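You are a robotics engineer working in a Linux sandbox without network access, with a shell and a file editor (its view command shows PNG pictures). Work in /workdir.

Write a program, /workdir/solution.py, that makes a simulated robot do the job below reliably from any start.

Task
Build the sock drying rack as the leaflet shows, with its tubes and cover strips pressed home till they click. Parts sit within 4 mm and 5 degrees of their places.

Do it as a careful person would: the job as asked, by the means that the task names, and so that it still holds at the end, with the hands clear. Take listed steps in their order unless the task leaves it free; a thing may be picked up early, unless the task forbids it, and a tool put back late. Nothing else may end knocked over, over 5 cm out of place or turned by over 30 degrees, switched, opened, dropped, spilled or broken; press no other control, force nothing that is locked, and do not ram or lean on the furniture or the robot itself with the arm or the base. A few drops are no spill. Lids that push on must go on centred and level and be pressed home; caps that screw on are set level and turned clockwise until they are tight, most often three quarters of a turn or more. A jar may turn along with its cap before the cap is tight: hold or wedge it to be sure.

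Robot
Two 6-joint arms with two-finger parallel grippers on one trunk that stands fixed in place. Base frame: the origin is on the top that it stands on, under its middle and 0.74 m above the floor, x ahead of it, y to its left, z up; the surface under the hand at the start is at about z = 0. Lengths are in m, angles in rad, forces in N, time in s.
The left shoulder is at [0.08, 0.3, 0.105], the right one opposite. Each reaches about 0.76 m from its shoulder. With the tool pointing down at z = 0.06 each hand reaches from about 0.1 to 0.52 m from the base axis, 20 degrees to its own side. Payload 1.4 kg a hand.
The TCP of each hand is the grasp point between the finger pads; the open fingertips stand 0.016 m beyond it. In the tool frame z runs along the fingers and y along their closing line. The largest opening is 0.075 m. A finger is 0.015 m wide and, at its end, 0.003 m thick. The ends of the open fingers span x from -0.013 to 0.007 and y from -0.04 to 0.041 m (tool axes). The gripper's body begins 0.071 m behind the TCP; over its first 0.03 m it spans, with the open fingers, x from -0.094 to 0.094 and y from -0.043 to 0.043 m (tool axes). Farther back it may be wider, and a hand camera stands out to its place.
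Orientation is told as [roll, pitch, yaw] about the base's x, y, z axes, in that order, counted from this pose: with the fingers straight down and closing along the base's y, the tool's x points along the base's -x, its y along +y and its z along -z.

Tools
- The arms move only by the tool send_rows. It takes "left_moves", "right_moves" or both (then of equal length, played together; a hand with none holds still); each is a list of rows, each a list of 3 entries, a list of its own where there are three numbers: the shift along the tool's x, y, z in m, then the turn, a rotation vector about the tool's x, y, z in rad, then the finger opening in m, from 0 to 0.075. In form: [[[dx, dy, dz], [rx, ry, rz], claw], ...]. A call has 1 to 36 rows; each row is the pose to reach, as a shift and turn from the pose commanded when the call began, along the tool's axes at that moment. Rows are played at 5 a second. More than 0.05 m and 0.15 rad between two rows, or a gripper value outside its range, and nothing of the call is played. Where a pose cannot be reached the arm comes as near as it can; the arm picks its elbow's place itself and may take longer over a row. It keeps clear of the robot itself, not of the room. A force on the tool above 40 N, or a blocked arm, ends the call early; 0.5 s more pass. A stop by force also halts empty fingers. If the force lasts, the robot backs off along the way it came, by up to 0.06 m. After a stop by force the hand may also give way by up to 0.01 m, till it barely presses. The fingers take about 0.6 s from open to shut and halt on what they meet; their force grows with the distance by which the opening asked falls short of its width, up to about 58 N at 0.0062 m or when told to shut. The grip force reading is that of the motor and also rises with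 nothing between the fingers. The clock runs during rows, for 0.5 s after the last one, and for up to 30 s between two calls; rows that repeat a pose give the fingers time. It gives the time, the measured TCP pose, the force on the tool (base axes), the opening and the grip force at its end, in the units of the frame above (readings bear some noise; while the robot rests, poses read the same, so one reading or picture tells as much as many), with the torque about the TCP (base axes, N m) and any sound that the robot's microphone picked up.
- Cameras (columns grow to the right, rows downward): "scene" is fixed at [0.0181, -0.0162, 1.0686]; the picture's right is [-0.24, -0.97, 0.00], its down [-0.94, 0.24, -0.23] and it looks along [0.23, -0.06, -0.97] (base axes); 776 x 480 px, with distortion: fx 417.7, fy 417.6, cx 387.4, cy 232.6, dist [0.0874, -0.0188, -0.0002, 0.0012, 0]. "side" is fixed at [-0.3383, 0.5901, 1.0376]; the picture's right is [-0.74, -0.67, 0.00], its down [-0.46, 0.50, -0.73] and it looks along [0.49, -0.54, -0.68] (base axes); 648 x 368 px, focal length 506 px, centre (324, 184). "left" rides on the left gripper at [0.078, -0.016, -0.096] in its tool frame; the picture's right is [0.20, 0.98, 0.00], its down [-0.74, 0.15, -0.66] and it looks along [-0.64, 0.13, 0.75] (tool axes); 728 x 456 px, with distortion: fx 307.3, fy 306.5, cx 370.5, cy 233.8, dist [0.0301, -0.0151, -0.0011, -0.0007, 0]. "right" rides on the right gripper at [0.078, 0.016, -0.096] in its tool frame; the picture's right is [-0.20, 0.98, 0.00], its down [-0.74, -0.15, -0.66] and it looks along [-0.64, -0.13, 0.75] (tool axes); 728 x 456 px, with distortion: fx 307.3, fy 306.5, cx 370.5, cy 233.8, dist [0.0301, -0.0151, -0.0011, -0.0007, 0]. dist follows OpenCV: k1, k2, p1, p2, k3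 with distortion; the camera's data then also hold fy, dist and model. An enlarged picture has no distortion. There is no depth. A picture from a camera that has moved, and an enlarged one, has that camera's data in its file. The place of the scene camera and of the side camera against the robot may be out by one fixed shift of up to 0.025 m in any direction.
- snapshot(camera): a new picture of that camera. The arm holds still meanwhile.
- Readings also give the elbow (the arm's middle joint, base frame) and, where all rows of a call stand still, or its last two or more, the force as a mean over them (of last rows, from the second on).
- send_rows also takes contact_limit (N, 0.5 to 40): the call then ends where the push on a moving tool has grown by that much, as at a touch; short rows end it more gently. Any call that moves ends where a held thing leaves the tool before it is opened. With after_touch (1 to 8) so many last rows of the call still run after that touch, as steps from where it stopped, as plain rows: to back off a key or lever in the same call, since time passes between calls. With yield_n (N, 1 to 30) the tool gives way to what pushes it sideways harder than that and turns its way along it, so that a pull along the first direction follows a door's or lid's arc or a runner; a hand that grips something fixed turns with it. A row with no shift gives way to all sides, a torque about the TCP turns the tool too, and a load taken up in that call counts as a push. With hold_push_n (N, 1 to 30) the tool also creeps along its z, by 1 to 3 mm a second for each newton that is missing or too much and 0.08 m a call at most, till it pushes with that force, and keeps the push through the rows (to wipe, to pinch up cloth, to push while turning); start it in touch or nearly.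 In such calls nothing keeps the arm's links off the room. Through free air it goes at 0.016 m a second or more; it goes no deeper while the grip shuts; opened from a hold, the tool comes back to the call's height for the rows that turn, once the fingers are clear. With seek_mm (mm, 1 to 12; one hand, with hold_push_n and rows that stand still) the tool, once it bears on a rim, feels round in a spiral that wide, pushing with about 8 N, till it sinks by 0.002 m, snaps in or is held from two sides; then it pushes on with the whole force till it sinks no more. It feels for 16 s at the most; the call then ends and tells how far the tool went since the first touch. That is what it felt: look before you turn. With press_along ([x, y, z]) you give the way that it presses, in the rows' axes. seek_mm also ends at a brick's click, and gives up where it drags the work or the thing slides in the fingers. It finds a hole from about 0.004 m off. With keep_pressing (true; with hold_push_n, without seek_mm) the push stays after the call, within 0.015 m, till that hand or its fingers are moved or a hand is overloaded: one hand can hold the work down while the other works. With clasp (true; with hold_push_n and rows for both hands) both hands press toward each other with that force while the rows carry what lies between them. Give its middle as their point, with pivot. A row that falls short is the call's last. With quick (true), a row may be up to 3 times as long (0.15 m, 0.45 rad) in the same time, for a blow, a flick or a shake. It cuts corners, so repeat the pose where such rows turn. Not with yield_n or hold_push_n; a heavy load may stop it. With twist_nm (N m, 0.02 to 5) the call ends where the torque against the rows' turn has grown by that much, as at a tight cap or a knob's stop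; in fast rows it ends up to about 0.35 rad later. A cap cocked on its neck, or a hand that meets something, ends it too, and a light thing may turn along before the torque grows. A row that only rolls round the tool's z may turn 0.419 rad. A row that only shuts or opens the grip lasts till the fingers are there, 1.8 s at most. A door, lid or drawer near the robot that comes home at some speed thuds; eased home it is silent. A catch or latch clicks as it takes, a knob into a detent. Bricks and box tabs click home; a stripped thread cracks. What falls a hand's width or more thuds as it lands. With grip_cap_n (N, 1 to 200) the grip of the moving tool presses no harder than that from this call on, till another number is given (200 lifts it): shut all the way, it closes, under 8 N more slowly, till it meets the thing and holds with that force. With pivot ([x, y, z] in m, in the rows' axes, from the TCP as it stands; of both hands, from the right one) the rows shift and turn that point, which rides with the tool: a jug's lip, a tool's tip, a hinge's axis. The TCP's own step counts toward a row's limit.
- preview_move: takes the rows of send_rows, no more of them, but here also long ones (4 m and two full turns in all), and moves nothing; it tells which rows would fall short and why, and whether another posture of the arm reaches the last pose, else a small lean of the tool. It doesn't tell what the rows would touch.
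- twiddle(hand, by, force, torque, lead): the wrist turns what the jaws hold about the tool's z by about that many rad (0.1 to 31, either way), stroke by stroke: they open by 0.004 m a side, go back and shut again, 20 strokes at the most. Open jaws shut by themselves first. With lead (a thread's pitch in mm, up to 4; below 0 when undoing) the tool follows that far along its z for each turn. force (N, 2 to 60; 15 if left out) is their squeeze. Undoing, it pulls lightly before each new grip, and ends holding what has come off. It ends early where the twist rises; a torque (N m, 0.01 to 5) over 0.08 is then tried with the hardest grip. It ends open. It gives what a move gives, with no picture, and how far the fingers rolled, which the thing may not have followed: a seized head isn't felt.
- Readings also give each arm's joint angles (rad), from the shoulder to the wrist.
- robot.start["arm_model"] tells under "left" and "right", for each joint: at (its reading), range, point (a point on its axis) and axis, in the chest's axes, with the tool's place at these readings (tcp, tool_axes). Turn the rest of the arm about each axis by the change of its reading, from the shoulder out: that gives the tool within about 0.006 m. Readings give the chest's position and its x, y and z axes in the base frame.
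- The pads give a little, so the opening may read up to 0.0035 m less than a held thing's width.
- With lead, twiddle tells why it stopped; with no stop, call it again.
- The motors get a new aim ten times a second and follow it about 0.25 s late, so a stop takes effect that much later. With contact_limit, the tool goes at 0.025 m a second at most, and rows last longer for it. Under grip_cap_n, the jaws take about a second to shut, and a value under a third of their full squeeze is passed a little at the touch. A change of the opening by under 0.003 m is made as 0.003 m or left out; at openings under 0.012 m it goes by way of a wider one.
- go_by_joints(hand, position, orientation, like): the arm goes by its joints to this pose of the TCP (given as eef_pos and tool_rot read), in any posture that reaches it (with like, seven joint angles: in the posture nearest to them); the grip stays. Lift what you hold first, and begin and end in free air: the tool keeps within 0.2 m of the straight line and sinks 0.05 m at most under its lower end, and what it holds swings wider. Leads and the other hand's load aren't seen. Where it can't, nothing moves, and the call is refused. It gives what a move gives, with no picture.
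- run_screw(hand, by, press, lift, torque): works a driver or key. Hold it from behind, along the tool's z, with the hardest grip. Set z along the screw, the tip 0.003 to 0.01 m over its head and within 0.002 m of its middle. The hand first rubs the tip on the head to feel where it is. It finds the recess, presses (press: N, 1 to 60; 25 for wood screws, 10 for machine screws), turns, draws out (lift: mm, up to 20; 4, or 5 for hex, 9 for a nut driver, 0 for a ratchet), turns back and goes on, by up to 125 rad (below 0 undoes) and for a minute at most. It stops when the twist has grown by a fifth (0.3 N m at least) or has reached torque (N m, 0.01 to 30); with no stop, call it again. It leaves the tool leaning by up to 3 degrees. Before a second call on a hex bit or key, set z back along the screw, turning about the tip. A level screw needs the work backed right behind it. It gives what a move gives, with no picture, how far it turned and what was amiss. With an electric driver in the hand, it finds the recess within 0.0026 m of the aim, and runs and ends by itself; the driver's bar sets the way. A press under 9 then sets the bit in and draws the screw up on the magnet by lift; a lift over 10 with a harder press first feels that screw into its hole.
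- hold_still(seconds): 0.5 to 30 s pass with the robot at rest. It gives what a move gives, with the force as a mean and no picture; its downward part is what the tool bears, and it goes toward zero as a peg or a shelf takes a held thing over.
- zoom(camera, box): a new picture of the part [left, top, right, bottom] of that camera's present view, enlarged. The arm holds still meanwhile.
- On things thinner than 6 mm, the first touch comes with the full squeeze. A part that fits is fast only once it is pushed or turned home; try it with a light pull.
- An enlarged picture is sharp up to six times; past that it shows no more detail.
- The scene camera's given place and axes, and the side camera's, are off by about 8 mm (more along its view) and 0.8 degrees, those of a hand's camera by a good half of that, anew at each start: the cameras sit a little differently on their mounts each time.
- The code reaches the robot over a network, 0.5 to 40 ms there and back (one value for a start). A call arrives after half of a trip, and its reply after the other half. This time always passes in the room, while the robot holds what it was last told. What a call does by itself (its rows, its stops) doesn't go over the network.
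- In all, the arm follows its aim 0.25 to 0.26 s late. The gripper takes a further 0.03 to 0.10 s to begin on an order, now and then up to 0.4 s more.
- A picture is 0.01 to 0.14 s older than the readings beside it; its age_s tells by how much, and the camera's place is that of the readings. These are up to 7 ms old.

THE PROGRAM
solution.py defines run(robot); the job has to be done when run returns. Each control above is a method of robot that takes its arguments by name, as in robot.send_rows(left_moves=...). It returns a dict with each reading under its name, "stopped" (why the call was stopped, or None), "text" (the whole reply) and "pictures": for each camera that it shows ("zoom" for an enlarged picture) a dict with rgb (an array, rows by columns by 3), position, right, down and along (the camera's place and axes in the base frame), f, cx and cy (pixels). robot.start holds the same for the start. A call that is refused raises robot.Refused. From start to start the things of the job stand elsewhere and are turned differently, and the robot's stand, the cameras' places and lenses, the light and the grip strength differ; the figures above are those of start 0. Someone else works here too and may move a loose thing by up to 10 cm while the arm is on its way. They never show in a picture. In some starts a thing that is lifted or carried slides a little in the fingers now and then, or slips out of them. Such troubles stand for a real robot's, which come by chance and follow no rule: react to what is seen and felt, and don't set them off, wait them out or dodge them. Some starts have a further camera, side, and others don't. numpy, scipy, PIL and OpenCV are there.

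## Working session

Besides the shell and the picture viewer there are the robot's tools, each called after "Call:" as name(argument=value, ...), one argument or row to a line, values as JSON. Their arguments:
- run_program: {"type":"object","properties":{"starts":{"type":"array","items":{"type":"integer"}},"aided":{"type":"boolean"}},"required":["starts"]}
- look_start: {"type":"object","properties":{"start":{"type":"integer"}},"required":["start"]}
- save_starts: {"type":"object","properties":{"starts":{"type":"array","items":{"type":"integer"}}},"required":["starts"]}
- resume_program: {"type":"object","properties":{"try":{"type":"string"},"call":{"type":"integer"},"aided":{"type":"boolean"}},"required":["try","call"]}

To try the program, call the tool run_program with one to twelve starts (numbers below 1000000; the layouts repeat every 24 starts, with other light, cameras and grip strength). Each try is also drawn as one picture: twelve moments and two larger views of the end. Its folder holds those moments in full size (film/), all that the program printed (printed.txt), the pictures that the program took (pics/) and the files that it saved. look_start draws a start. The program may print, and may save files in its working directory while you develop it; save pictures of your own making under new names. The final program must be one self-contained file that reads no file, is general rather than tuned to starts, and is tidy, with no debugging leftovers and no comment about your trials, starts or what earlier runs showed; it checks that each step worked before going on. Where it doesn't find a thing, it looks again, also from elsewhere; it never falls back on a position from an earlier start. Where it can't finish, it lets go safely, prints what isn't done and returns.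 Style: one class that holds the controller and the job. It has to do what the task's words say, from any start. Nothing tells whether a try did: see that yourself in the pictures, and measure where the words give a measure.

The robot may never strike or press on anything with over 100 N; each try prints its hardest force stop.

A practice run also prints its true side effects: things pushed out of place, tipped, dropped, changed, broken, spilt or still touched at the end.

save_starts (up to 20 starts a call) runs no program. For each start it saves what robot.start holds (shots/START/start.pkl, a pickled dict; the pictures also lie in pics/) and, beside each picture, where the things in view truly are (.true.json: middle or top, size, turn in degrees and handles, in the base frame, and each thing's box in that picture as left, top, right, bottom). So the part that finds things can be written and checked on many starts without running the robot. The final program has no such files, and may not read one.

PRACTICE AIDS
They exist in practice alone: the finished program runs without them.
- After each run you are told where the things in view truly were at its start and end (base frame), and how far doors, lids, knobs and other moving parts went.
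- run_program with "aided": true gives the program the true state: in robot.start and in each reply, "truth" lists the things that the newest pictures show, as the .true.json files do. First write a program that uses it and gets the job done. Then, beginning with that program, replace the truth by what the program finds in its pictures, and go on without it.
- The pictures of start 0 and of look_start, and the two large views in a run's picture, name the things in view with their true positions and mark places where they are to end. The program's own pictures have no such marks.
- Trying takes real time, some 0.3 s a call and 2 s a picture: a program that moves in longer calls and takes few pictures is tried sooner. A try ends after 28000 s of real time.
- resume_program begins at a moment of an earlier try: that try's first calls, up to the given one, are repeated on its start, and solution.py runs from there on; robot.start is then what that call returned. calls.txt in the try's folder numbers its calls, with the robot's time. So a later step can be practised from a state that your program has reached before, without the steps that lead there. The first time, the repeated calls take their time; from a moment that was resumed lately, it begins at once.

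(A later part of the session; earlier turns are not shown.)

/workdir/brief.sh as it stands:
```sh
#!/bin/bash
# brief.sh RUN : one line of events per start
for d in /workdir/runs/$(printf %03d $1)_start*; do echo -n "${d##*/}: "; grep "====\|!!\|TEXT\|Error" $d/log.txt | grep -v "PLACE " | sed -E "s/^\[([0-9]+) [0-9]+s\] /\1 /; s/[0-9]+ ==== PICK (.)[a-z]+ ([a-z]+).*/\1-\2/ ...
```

Call:
run_program(
  starts=[0,2,3,5,8,10,14,17],
  aided=true,
)

```text
start 0: the program ran to its end; ended at 148 s after 68 calls; force stops 0; side effects: socks tube3 is still touched; picture: runs/012_start0/film.png
truly, at the start (base frame, m): rack base middle [0.306, -0.188, 0.017], turned -178.0 degrees; notched rail middle [0.338, -0.447, 0.024], turned -7.0 degrees; notched rail middle [0.4, -0.47, 0.024], turned 0.0 degrees; drying rod middle [0.132, 0.109, 0.023], turned -103.0 degrees; drying rod middle [0.165, 0.101, 0.023], turned -103.0 degrees; drying rod middle [0.198, 0.094, 0.023], turned -103.0 degrees; drying rod middle [0.231, 0.086, 0.023], turned -103.0 degrees; drying rod middle [0.264, 0.079, 0.023], turned -103.0 degrees; drying rod middle [0.298, 0.071, 0.023], turned -103.0 degrees; upright tube middle [0.476, -0.413, 0.085], turned -95.0 degrees; upright tube middle [0.471, -0.473, 0.085], turned -95.0 degrees; upright tube middle [0.466, -0.533, 0.085], turned -95.0 degrees; upright tube middle [0.461, -0.593, 0.085], turned -95.0 degrees; cover strip middle [0.118, -0.434, 0.005], turned -92.0 degrees; cover strip middle [0.271, -0.458, 0.005], turned 5.0 degrees; small hanger middle [0.447, 0.525, 0.005], turned -90.0 degrees
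truly, at the end (base frame, m): rack base middle [0.306, -0.188, 0.017], turned -178.0 degrees; notched rail middle [0.338, -0.447, 0.024], turned -7.0 degrees; notched rail middle [0.4, -0.47, 0.024], turned 0.0 degrees; drying rod middle [0.132, 0.109, 0.023], turned -103.0 degrees; drying rod middle [0.165, 0.101, 0.023], turned -103.0 degrees; drying rod middle [0.198, 0.094, 0.023], turned -103.0 degrees; drying rod middle [0.231, 0.086, 0.023], turned -103.0 degrees; drying rod middle [0.264, 0.079, 0.023], turned -103.0 degrees; drying rod middle [0.298, 0.071, 0.023], turned -103.0 degrees; upright tube middle [0.476, -0.414, 0.085], turned -95.0 degrees; upright tube middle [0.471, -0.473, 0.085], turned -95.0 degrees; upright tube middle [0.466, -0.533, 0.085], turned -95.0 degrees; upright tube middle [0.197, -0.269, 0.087], turned -135.0 degrees; cover strip middle [0.118, -0.434, 0.005], turned -92.0 degrees; cover strip middle [0.271, -0.458, 0.005], turned 5.0 degrees; tube holder middle [0.469, -0.503, 0.016], turned -95.0 degrees
home(arm, part, T, where(seat)[:3, 3])
    ~~~~~~~~~~~~~~~^^^^^^^^^^^^^^^^^^^^^^^^^^^^^^^^^^
  File "solution.py", line 1293, in press_home
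    self.press(arm, T, point, force)
    ~~~~~~~~~~^^^^^^^^^^^^^^^^^^^^^^
  File "solution.py", line 1437, in g
    if after: after(self,r,*a,**k)
              ~~~~~^^^^^^^^^^^^^^^
  File "solution.py", line 1445, in <lambda>
    wrap('press',lambda s,r,a,T,p,f:say('press',f,dpose(T,where(a.tool)),'F',r[a.hand+'_mean force']))
                                                                             ~^^^^^^^^^^^^^^^^^^^^^^
KeyError: 'right_mean force'

real 139 cpu 15 {'send_rows': (36, 89), 'snapshotscene': (4, 3), 'zoomscene': (14, 11), 'snapshotleft': (5, 4), 'snapshotright': (9, 7)}

start 2: the program ran to its end; ended at 346 s after 177 calls; force stops 0; side effects: socks tube0 is still touched; picture: runs/012_start2/film.png
truly, at the start (base frame, m): rack base middle [0.266, 0.066, 0.017], turned -2.0 degrees; notched rail middle [0.35, -0.37, 0.024], turned -177.0 degrees; notched rail middle [0.408, -0.254, 0.024], turned 1.0 degrees; drying rod middle [0.284, 0.321, 0.023], turned -57.0 degrees; drying rod middle [0.313, 0.34, 0.023], turned -57.0 degrees; drying rod middle [0.341, 0.358, 0.023], turned -57.0 degrees; drying rod middle [0.37, 0.377, 0.023], turned -57.0 degrees; drying rod middle [0.398, 0.396, 0.023], turned -57.0 degrees; drying rod middle [0.426, 0.414, 0.023], turned -57.0 degrees; upright tube middle [0.479, -0.212, 0.085], turned -85.0 degrees; upright tube middle [0.484, -0.272, 0.085], turned -85.0 degrees; upright tube middle [0.489, -0.332, 0.085], turned -85.0 degrees; upright tube middle [0.495, -0.392, 0.085], turned -85.0 degrees; cover strip middle [0.08, -0.153, 0.005], turned 49.0 degrees; cover strip middle [0.244, -0.257, 0.005], turned -26.0 degrees; tube holder middle [0.487, -0.302, 0.016], turned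 -85.0 degrees
truly, at the end (base frame, m): rack base middle [0.266, 0.065, 0.017], turned -2.0 degrees; notched rail middle [0.35, -0.37, 0.024], turned -177.0 degrees; notched rail middle [0.408, -0.254, 0.024], turned 1.0 degrees; drying rod middle [0.284, 0.321, 0.023], turned -57.0 degrees; drying rod middle [0.313, 0.34, 0.023], turned -57.0 degrees; drying rod middle [0.341, 0.358, 0.023], turned -57.0 degrees; drying rod middle [0.37, 0.377, 0.023], turned -57.0 degrees; drying rod middle [0.398, 0.396, 0.023], turned -57.0 degrees; drying rod middle [0.426, 0.414, 0.023], turned -57.0 degrees; upright tube middle [0.381, 0.138, 0.086], turned 15.0 degrees; upright tube middle [0.152, -0.007, 0.086], turned -5.0 degrees; upright tube middle [0.157, 0.145, 0.086], turned -6.0 degrees; upright tube middle [0.375, -0.014, 0.086], turned -5.0 degrees; cover strip middle [0.08, -0.153, 0.005], turned 49.0 degrees; cover strip middle [0.244, -0.257, 0.005], turned -26.0 degrees; leaflet middle [0.617, 0.055, 0.133], turned -90.0 degrees
stopped in row 11 (right hand): the arm was blocked; the commanded pose is now the measured one
_rows(**{arm.hand + "_moves": rows}))
                      ~~~~~~~~~~~~~~~~~~~~^^^^^^^^^^^^^^^^^^^^^^^^^^^^^^^
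  File "solution.py", line 1416, in f
    t=time.time();r=getattr(s.r,n)(**k);e=DEV.times.setdefault(n+k.get('camera',''),[0,0]);e[0]+=1;e[1]+=time.time()-t;DEV.calls+=1;DEV.t=r.get('time',DEV.t)
                    ~~~~~~~~~~~~~~^^^^^
           ~~~~~~~~~~~~^^
Refused: row 5 steps farther than a row can; nothing moved

real 333 cpu 24 {'send_rows': (103, 245), 'snapshotscene': (9, 7), 'zoomscene': (37, 26), 'snapshotleft': (1, 1), 'snapshotright': (26, 18)}

start 3: the program ran to its end; ended at 220 s after 107 calls; force stops 0; side effects: none; picture: runs/012_start3/film.png
truly, at the start (base frame, m): rack base middle [0.25, -0.168, 0.017], turned -78.0 degrees; notched rail middle [0.349, -0.5, 0.024], turned 4.0 degrees; notched rail middle [0.4, -0.47, 0.024], turned 0.0 degrees; drying rod middle [0.255, 0.163, 0.023], turned -81.0 degrees; drying rod middle [0.289, 0.168, 0.023], turned -81.0 degrees; drying rod middle [0.322, 0.174, 0.023], turned -81.0 degrees; drying rod middle [0.356, 0.179, 0.023], turned -81.0 degrees; drying rod middle [0.389, 0.185, 0.023], turned -81.0 degrees; drying rod middle [0.423, 0.19, 0.023], turned -81.0 degrees; upright tube middle [0.487, -0.368, 0.085], turned -95.0 degrees; upright tube middle [0.484, -0.427, 0.085], turned -93.0 degrees; upright tube middle [0.482, -0.487, 0.085], turned -93.0 degrees; upright tube middle [0.479, -0.547, 0.085], turned -93.0 degrees; cover strip middle [0.145, -0.523, 0.005], turned -56.0 degrees; cover strip middle [0.291, -0.45, 0.005], turned 4.0 degrees; rod rest middle [0.34, 0.177, 0.013], turned -81.0 degrees
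truly, at the end (base frame, m): rack base middle [0.25, -0.168, 0.017], turned -78.0 degrees; notched rail middle [0.349, -0.5, 0.024], turned 4.0 degrees; notched rail middle [0.4, -0.47, 0.024], turned 0.0 degrees; drying rod middle [0.255, 0.163, 0.023], turned -81.0 degrees; drying rod middle [0.289, 0.168, 0.023], turned -81.0 degrees; drying rod middle [0.322, 0.174, 0.023], turned -81.0 degrees; drying rod middle [0.356, 0.179, 0.023], turned -81.0 degrees; drying rod middle [0.389, 0.185, 0.023], turned -81.0 degrees; drying rod middle [0.423, 0.19, 0.023], turned -81.0 degrees; upright tube middle [0.487, -0.368, 0.085], turned -95.0 degrees; upright tube middle [0.484, -0.427, 0.085], turned -93.0 degrees; upright tube middle [0.301, -0.043, 0.086], turned -83.0 degrees; upright tube middle [0.347, -0.263, 0.086], turned -84.0 degrees; cover strip middle [0.145, -0.523, 0.005], turned -56.0 degrees; cover strip middle [0.291, -0.45, 0.005], turned 4.0 degrees
_rows(**{arm.hand + "_moves": rows}))
                      ~~~~~~~~~~~~~~~~~~~~^^^^^^^^^^^^^^^^^^^^^^^^^^^^^^^
  File "solution.py", line 1416, in f
    t=time.time();r=getattr(s.r,n)(**k);e=DEV.times.setdefault(n+k.get('camera',''),[0,0]);e[0]+=1;e[1]+=time.time()-t;DEV.calls+=1;DEV.t=r.get('time',DEV.t)
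                    ~~~~~~~~~~~~~~^^^^^
           ~~~~~~~~~~~~^^
Refused: row 1 steps farther than a row can; nothing moved

real 202 cpu 17 {'send_rows': (61, 146), 'snapshotscene': (4, 3), 'zoomscene': (21, 13), 'snapshotleft': (4, 3), 'snapshotright': (16, 11)}

start 5: the program ran to its end; ended at 178 s after 76 calls; force stops 0; side effects: none; picture: runs/012_start5/film.png
truly, at the start (base frame, m): rack base middle [0.28, -0.192, 0.017], turned -102.0 degrees; notched rail middle [0.446, -0.163, 0.024], turned 0.0 degrees; notched rail middle [0.355, -0.505, 0.024], turned -180.0 degrees; drying rod middle [0.213, 0.182, 0.023], turned -110.0 degrees; drying rod middle [0.245, 0.171, 0.023], turned -110.0 degrees; drying rod middle [0.277, 0.16, 0.023], turned -110.0 degrees; drying rod middle [0.31, 0.148, 0.023], turned -110.0 degrees; drying rod middle [0.342, 0.137, 0.023], turned -110.0 degrees; drying rod middle [0.374, 0.126, 0.023], turned -110.0 degrees; upright tube middle [0.488, -0.384, 0.085], turned -95.0 degrees; upright tube middle [0.483, -0.444, 0.085], turned -95.0 degrees; upright tube middle [0.478, -0.504, 0.085], turned -95.0 degrees; upright tube middle [0.473, -0.563, 0.085], turned -95.0 degrees; cover strip middle [0.133, -0.495, 0.005], turned -167.0 degrees; cover strip middle [0.254, -0.474, 0.005], turned -4.0 degrees; rod rest middle [0.294, 0.154, 0.013], turned -110.0 degrees
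truly, at the end (base frame, m): rack base middle [0.28, -0.193, 0.017], turned -102.0 degrees; notched rail middle [0.446, -0.163, 0.024], turned 0.0 degrees; notched rail middle [0.355, -0.505, 0.024], turned -180.0 degrees; drying rod middle [0.213, 0.182, 0.023], turned -110.0 degrees; drying rod middle [0.245, 0.171, 0.023], turned -110.0 degrees; drying rod middle [0.277, 0.16, 0.023], turned -110.0 degrees; drying rod middle [0.31, 0.148, 0.023], turned -110.0 degrees; drying rod middle [0.342, 0.137, 0.023], turned -110.0 degrees; drying rod middle [0.374, 0.126, 0.023], turned -110.0 degrees; upright tube middle [0.488, -0.384, 0.085], turned -95.0 degrees; upright tube middle [0.483, -0.444, 0.085], turned -95.0 degrees; upright tube middle [0.478, -0.504, 0.085], turned -95.0 degrees; upright tube middle [0.332, -0.318, 0.086], turned -102.0 degrees; cover strip middle [0.133, -0.495, 0.005], turned -167.0 degrees; cover strip middle [0.254, -0.474, 0.005], turned -4.0 degrees
there is no free way for the arm
there is no free way for the arm
there is no free way for the arm
real 180 cpu 36 {'send_rows': (38, 95), 'snapshotscene': (6, 14), 'zoomscene': (17, 13), 'snapshotleft': (5, 4), 'snapshotright': (10, 7)}

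start 8: the program ran to its end; ended at 911 s after 465 calls; force stops 0; side effects: socks strip0 is still touched; picture: runs/012_start8/film.png
truly, at the start (base frame, m): rack base middle [0.32, 0.128, 0.017], turned -88.0 degrees; notched rail middle [0.337, -0.199, 0.024], turned -1.0 degrees; notched rail middle [0.383, -0.212, 0.024], turned 1.0 degrees; drying rod middle [0.186, 0.495, 0.023], turned -112.0 degrees; drying rod middle [0.217, 0.482, 0.023], turned -112.0 degrees; drying rod middle [0.249, 0.469, 0.023], turned -112.0 degrees; drying rod middle [0.28, 0.457, 0.023], turned -112.0 degrees; drying rod middle [0.312, 0.444, 0.023], turned -112.0 degrees; drying rod middle [0.343, 0.431, 0.023], turned -112.0 degrees; upright tube middle [0.493, -0.108, 0.085], turned -89.0 degrees; upright tube middle [0.494, -0.168, 0.085], turned -89.0 degrees; upright tube middle [0.494, -0.229, 0.085], turned -99.0 degrees; upright tube middle [0.495, -0.288, 0.085], turned -89.0 degrees; cover strip middle [0.086, -0.034, 0.005], turned -172.0 degrees; cover strip middle [0.282, -0.154, 0.005], turned 1.0 degrees; tube holder middle [0.494, -0.198, 0.016], turned -89.0 degrees
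truly, at the end (base frame, m): rack base middle [0.321, 0.128, 0.017], turned -87.0 degrees; notched rail middle [0.316, 0.239, 0.174], turned 93.0 degrees; notched rail middle [0.326, 0.016, 0.174], turned -87.0 degrees; drying rod middle [0.236, 0.123, 0.183], turned 92.0 degrees; drying rod middle [0.406, 0.132, 0.183], turned -87.0 degrees; drying rod middle [0.304, 0.127, 0.183], turned 93.0 degrees; drying rod middle [0.27, 0.126, 0.183], turned 92.0 degrees; drying rod middle [0.372, 0.129, 0.183], turned 92.0 degrees; drying rod middle [0.338, 0.129, 0.183], turned 92.0 degrees; upright tube middle [0.392, 0.243, 0.086], turned -87.0 degrees; upright tube middle [0.24, 0.236, 0.086], turned -15.0 degrees; upright tube middle [0.251, 0.012, 0.086], turned -98.0 degrees; upright tube middle [0.403, 0.019, 0.086], turned -88.0 degrees; cover strip middle [0.316, 0.239, 0.195], turned -88.0 degrees; cover strip middle [0.282, -0.154, 0.005], turned 1.0 degrees; rod rest middle [0.265, 0.463, 0.013], turned -112.0 degrees
  self.press_home(arm, strip, T, spot[:3, 3])
    ~~~~~~~~~~~~~~~^^^^^^^^^^^^^^^^^^^^^^^^^^^^
  File "solution.py", line 1293, in press_home
    self.press(arm, T, point, force)
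    ~~~~~~~~~~^^^^^^^^^^^^^^^^^^^^^^
  File "solution.py", line 1437, in g
    if after: after(self,r,*a,**k)
              ~~~~~^^^^^^^^^^^^^^^
  File "solution.py", line 1445, in <lambda>
    wrap('press',lambda s,r,a,T,p,f:say('press',f,dpose(T,where(a.tool)),'F',r[a.hand+'_mean force']))
                                                                             ~^^^^^^^^^^^^^^^^^^^^^^
KeyError: 'left_mean force'

real 862 cpu 58 {'send_rows': (271, 678), 'snapshotscene': (14, 9), 'zoomscene': (94, 54), 'snapshotleft': (57, 35), 'snapshotright': (29, 19)}

start 10: the program ran to its end; ended at 294 s after 166 calls; force stops 0; side effects: socks tube0 is still touched; picture: runs/012_start10/film.png
truly, at the start (base frame, m): rack base middle [0.243, -0.343, 0.017], turned -91.0 degrees; notched rail middle [0.055, -0.646, 0.024], turned -8.0 degrees; notched rail middle [0.276, -0.751, 0.024], turned -177.0 degrees; drying rod middle [0.221, 0.005, 0.023], turned -95.0 degrees; drying rod middle [0.254, 0.002, 0.023], turned -95.0 degrees; drying rod middle [0.288, -0.001, 0.023], turned -95.0 degrees; drying rod middle [0.322, -0.004, 0.023], turned -95.0 degrees; drying rod middle [0.356, -0.007, 0.023], turned -95.0 degrees; drying rod middle [0.39, -0.01, 0.023], turned -95.0 degrees; upright tube middle [0.408, -0.585, 0.085], turned -67.0 degrees; upright tube middle [0.431, -0.64, 0.085], turned -67.0 degrees; upright tube middle [0.455, -0.695, 0.085], turned -67.0 degrees; upright tube middle [0.478, -0.751, 0.085], turned -67.0 degrees; cover strip middle [0.123, -0.619, 0.005], turned -7.0 degrees; cover strip middle [0.223, -0.615, 0.005], turned 5.0 degrees; small hanger middle [0.397, 0.375, 0.005], turned -90.0 degrees
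truly, at the end (base frame, m): rack base middle [0.243, -0.343, 0.017], turned -91.0 degrees; notched rail middle [0.055, -0.646, 0.024], turned -8.0 degrees; notched rail middle [0.276, -0.751, 0.024], turned -177.0 degrees; drying rod middle [0.221, 0.005, 0.023], turned -95.0 degrees; drying rod middle [0.254, 0.002, 0.023], turned -95.0 degrees; drying rod middle [0.288, -0.001, 0.023], turned -95.0 degrees; drying rod middle [0.322, -0.004, 0.023], turned -95.0 degrees; drying rod middle [0.356, -0.007, 0.023], turned -95.0 degrees; drying rod middle [0.39, -0.01, 0.023], turned -95.0 degrees; upright tube middle [0.168, -0.231, 0.087], turned 14.0 degrees; upright tube middle [0.165, -0.454, 0.086], turned -90.0 degrees; upright tube middle [0.32, -0.232, 0.086], turned -76.0 degrees; upright tube middle [0.478, -0.751, 0.085], turned -67.0 degrees; cover strip middle [0.123, -0.619, 0.005], turned -7.0 degrees; cover strip middle [0.223, -0.615, 0.005], turned 5.0 degrees; rod rest middle [0.306, -0.003, 0.013], turned -95.0 degrees
home(arm, part, T, where(seat)[:3, 3])
    ~~~~~~~~~~~~~~~^^^^^^^^^^^^^^^^^^^^^^^^^^^^^^^^^^
  File "solution.py", line 1293, in press_home
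    self.press(arm, T, point, force)
    ~~~~~~~~~~^^^^^^^^^^^^^^^^^^^^^^
  File "solution.py", line 1437, in g
    if after: after(self,r,*a,**k)
              ~~~~~^^^^^^^^^^^^^^^
  File "solution.py", line 1445, in <lambda>
    wrap('press',lambda s,r,a,T,p,f:say('press',f,dpose(T,where(a.tool)),'F',r[a.hand+'_mean force']))
                                                                             ~^^^^^^^^^^^^^^^^^^^^^^
KeyError: 'right_mean force'

real 286 cpu 28 {'send_rows': (87, 195), 'snapshotscene': (15, 10), 'zoomscene': (43, 28), 'snapshotright': (21, 14)}

start 14: the program ran to its end; ended at 108 s after 45 calls; force stops 0; side effects: socks tube0 is still touched; picture: runs/012_start14/film.png
truly, at the start (base frame, m): rack base middle [0.291, -0.327, 0.017], turned 178.0 degrees; notched rail middle [0.07, -0.579, 0.024], turned 172.0 degrees; notched rail middle [0.344, -0.742, 0.024], turned 170.0 degrees; drying rod middle [0.235, -0.001, 0.023], turned -107.0 degrees; drying rod middle [0.268, -0.011, 0.023], turned -107.0 degrees; drying rod middle [0.3, -0.021, 0.023], turned -107.0 degrees; drying rod middle [0.333, -0.031, 0.023], turned -107.0 degrees; drying rod middle [0.365, -0.041, 0.023], turned -107.0 degrees; drying rod middle [0.398, -0.051, 0.023], turned -107.0 degrees; upright tube middle [0.481, -0.543, 0.085], turned -102.0 degrees; upright tube middle [0.468, -0.602, 0.085], turned -102.0 degrees; upright tube middle [0.455, -0.66, 0.085], turned -102.0 degrees; upright tube middle [0.442, -0.719, 0.085], turned -102.0 degrees; cover strip middle [0.187, -0.67, 0.005], turned -13.0 degrees; cover strip middle [0.26, -0.622, 0.005], turned 4.0 degrees; small hanger middle [0.447, 0.325, 0.005], turned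 -90.0 degrees
truly, at the end (base frame, m): rack base middle [0.291, -0.327, 0.017], turned 178.0 degrees; notched rail middle [0.07, -0.579, 0.024], turned 172.0 degrees; notched rail middle [0.344, -0.742, 0.024], turned 170.0 degrees; drying rod middle [0.235, -0.001, 0.023], turned -107.0 degrees; drying rod middle [0.268, -0.011, 0.023], turned -107.0 degrees; drying rod middle [0.3, -0.021, 0.023], turned -107.0 degrees; drying rod middle [0.333, -0.031, 0.023], turned -107.0 degrees; drying rod middle [0.365, -0.041, 0.023], turned -107.0 degrees; drying rod middle [0.398, -0.051, 0.023], turned -107.0 degrees; upright tube middle [0.177, -0.398, 0.086], turned -6.0 degrees; upright tube middle [0.468, -0.602, 0.085], turned -102.0 degrees; upright tube middle [0.455, -0.66, 0.085], turned -102.0 degrees; upright tube middle [0.442, -0.719, 0.085], turned -102.0 degrees; cover strip middle [0.187, -0.67, 0.005], turned -13.0 degrees; cover strip middle [0.26, -0.622, 0.005], turned 4.0 degrees; tube holder middle [0.462, -0.631, 0.016], turned -102.0 degrees
home(arm, part, T, where(seat)[:3, 3])
    ~~~~~~~~~~~~~~~^^^^^^^^^^^^^^^^^^^^^^^^^^^^^^^^^^
  File "solution.py", line 1293, in press_home
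    self.press(arm, T, point, force)
    ~~~~~~~~~~^^^^^^^^^^^^^^^^^^^^^^
  File "solution.py", line 1437, in g
    if after: after(self,r,*a,**k)
              ~~~~~^^^^^^^^^^^^^^^
  File "solution.py", line 1445, in <lambda>
    wrap('press',lambda s,r,a,T,p,f:say('press',f,dpose(T,where(a.tool)),'F',r[a.hand+'_mean force']))
                                                                             ~^^^^^^^^^^^^^^^^^^^^^^
KeyError: 'right_mean force'

real 102 cpu 12 {'send_rows': (24, 67), 'snapshotscene': (2, 2), 'zoomscene': (12, 10), 'snapshotleft': (1, 1), 'snapshotright': (6, 4)}

start 17: the program ran to its end; ended at 192 s after 94 calls; force stops 0; side effects: socks tube2 is still touched; picture: runs/012_start17/film.png
truly, at the start (base frame, m): rack base middle [0.405, -0.004, 0.017], turned -89.0 degrees; notched rail middle [0.325, -0.43, 0.024], turned -177.0 degrees; notched rail middle [0.394, -0.33, 0.024], turned 9.0 degrees; drying rod middle [0.308, 0.307, 0.023], turned -77.0 degrees; drying rod middle [0.341, 0.315, 0.023], turned -77.0 degrees; drying rod middle [0.374, 0.322, 0.023], turned -77.0 degrees; drying rod middle [0.407, 0.33, 0.023], turned -77.0 degrees; drying rod middle [0.44, 0.337, 0.023], turned -77.0 degrees; drying rod middle [0.473, 0.345, 0.023], turned -77.0 degrees; upright tube middle [0.488, -0.258, 0.085], turned -92.0 degrees; upright tube middle [0.485, -0.318, 0.085], turned -92.0 degrees; upright tube middle [0.483, -0.378, 0.085], turned -92.0 degrees; upright tube middle [0.48, -0.438, 0.085], turned -92.0 degrees; cover strip middle [0.161, -0.18, 0.005], turned -168.0 degrees; cover strip middle [0.251, -0.289, 0.005], turned 7.0 degrees; rod rest middle [0.391, 0.326, 0.013], turned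 -77.0 degrees
truly, at the end (base frame, m): rack base middle [0.366, -0.028, 0.158], turned -88.0 degrees; notched rail middle [0.325, -0.43, 0.024], turned -177.0 degrees; notched rail middle [0.394, -0.33, 0.024], turned 9.0 degrees; drying rod middle [0.308, 0.307, 0.023], turned -77.0 degrees; drying rod middle [0.341, 0.315, 0.023], turned -77.0 degrees; drying rod middle [0.374, 0.322, 0.023], turned -77.0 degrees; drying rod middle [0.407, 0.33, 0.023], turned -77.0 degrees; drying rod middle [0.44, 0.337, 0.023], turned -77.0 degrees; drying rod middle [0.473, 0.345, 0.023], turned -77.0 degrees; upright tube middle [0.488, -0.258, 0.085], turned -92.0 degrees; upright tube middle [0.485, -0.318, 0.085], turned -92.0 degrees; upright tube middle [0.319, -0.127, 0.264], turned -89.0 degrees; upright tube middle [0.464, -0.128, 0.217], turned -92.0 degrees; cover strip middle [0.161, -0.18, 0.005], turned -168.0 degrees; cover strip middle [0.251, -0.289, 0.005], turned 7.0 degrees; tube holder middle [0.484, -0.348, 0.016], turned -92.0 degrees
stopped in row 9 (right hand): the arm was blocked; the commanded pose is now the measured one
real 182 cpu 15 {'send_rows': (54, 131), 'snapshotscene': (3, 2), 'zoomscene': (18, 12), 'snapshotleft': (5, 4), 'snapshotright': (14, 10)}
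```

```bash
cd /workdir; ./brief.sh 12
```

```text
012_start0: r-tube 68 TEXT send_rows ["right hand out of reach, approached as far as the arm can: row 2 (row 2: the arm would meet the robot's body; short by 0.007 m and 0.035 rad)"] KeyError: 'right_mean force' 
012_start10: r-tube * ok r-tube * ok r-tube 166 TEXT send_rows ["right hand out of reach, approached as far as the arm can: row 1 (row 1: the arm would meet the robot's body; short by 0.003 m and 0.017 rad)"] KeyError: 'right_mean force' 
012_start14: r-tube 45 TEXT send_rows ["right hand out of reach, approached as far as the arm can: row 3 (row 3: the arm would meet the robot's body; short by 0.006 m and 0.017 rad)", 'heard KeyError: 'right_mean force' 
012_start17: r-tube * ok r-tube 92 TEXT send_rows ['heard: snap', 'stopped in row 9 (right hand): the arm was blocked; the commanded pose is now the measured one'] 92 !! TROUBLE RuntimeError: stopped in row 9 (right hand): the arm was blocked; the commanded pose is now the measured one 
012_start2: r-tube * ok r-tube * ok r-tube * ok r-tube 175 TEXT send_rows ['heard: snap', 'stopped in row 11 (right hand): the arm was blocked; the commanded pose is now the measured one'] 175 !! TROUBLE RuntimeError: stopped in row 11 (right hand): the arm was blocked; the commanded pose is now the measured one  raise RuntimeError(reply["stopped"]) RuntimeError: stopped in row 11 (right hand): the arm was blocked; the commanded pose is now the measured one 
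012_start3: r-tube * ok r-tube * ok 99 TEXT send_rows ["right hand out of reach, approached as far as the arm can: row 23 (row 23: the arm can't take that pose from this posture; short by 0.017 m and 0.052  r-tube 103 TEXT send_rows ["right hand out of reach, approached as far as the arm can: row 14 (row 14: the arm can't take that pose from this posture; short by 0.01 m and 0.035  
012_start5: r-tube * ok 67 TEXT send_rows ["right hand out of reach, approached as far as the arm can: row 18 (row 18: the arm can't take that pose from this posture; short by 0.006 m and 0.035  r-tube 70 !! TROUBLE RuntimeError: there is no free way for the arm r-tube 72 !! TROUBLE RuntimeError: there is no free way for the arm r-tube 74 !! TROUBLE RuntimeError: there is no free way for the arm 
012_start8: r-tube * ok r-tube * ok r-tube * ok l-tube * ok r-rail ok l-rail ok l-rod ok l-rod ok l-rod ok l-rod ok l-rod ok l-rod ok l-strip ok P 465 TEXT send_rows ["left hand out of reach, approached as far as the arm can: row 5 (row 5: the arm would meet the robot's body; short by 0.008 m and 0.035 rad)"] KeyError: 'left_mean force' 
```

```bash
cd /workdir && wc -l src/*.py && cat mk.sh brief.sh sub.py
```

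```text
   61 src/dev.py
   16 src/draw.py
  169 src/kin.py
  418 src/main.py
  232 src/plan.py
  270 src/shapes.py
  293 src/vision.py
 1459 total
#!/bin/bash
# mk.sh [dev [extra files]] | final
cd /workdir
if [ "$1" = final ]; then cat src/{kin,shapes,vision,plan,main}.py > solution.py
else shift; cat src/{kin,shapes,vision,plan,main,draw,dev}.py "$@" > solution.py; fi
python3 -m py_compile solution.py && wc -l solution.py
#!/bin/bash
# brief.sh RUN : one line of events per start
for d in /workdir/runs/$(printf %03d $1)_start*; do echo -n "${d##*/}: "; grep "====\|!!\|TEXT\|Error" $d/log.txt | grep -v "PLACE " | sed -E "s/^\[([0-9]+) [0-9]+s\] /\1 /; s/[0-9]+ ==== PICK (.)[a-z]+ ([a-z]+).*/\1-\2/; s/[0-9]+ ==== PLACED.*/ok/; s/[0-9]+ TEXT send_rows \['heard: snap'\]/*/; s/[0-9]+ ==== PRESS/P/" | cut -c1-170 | tr -s ' ' | tr '\n' ' '; echo; done
def sub(f,*pairs):
    p=f'/workdir/src/{f}.py';s=open(p).read()
    for a,b in zip(pairs[::2],pairs[1::2]):
        assert s.count(a)==1,(s.count(a),a)
        s=s.replace(a,b)
    open(p,'w').write(s)
```

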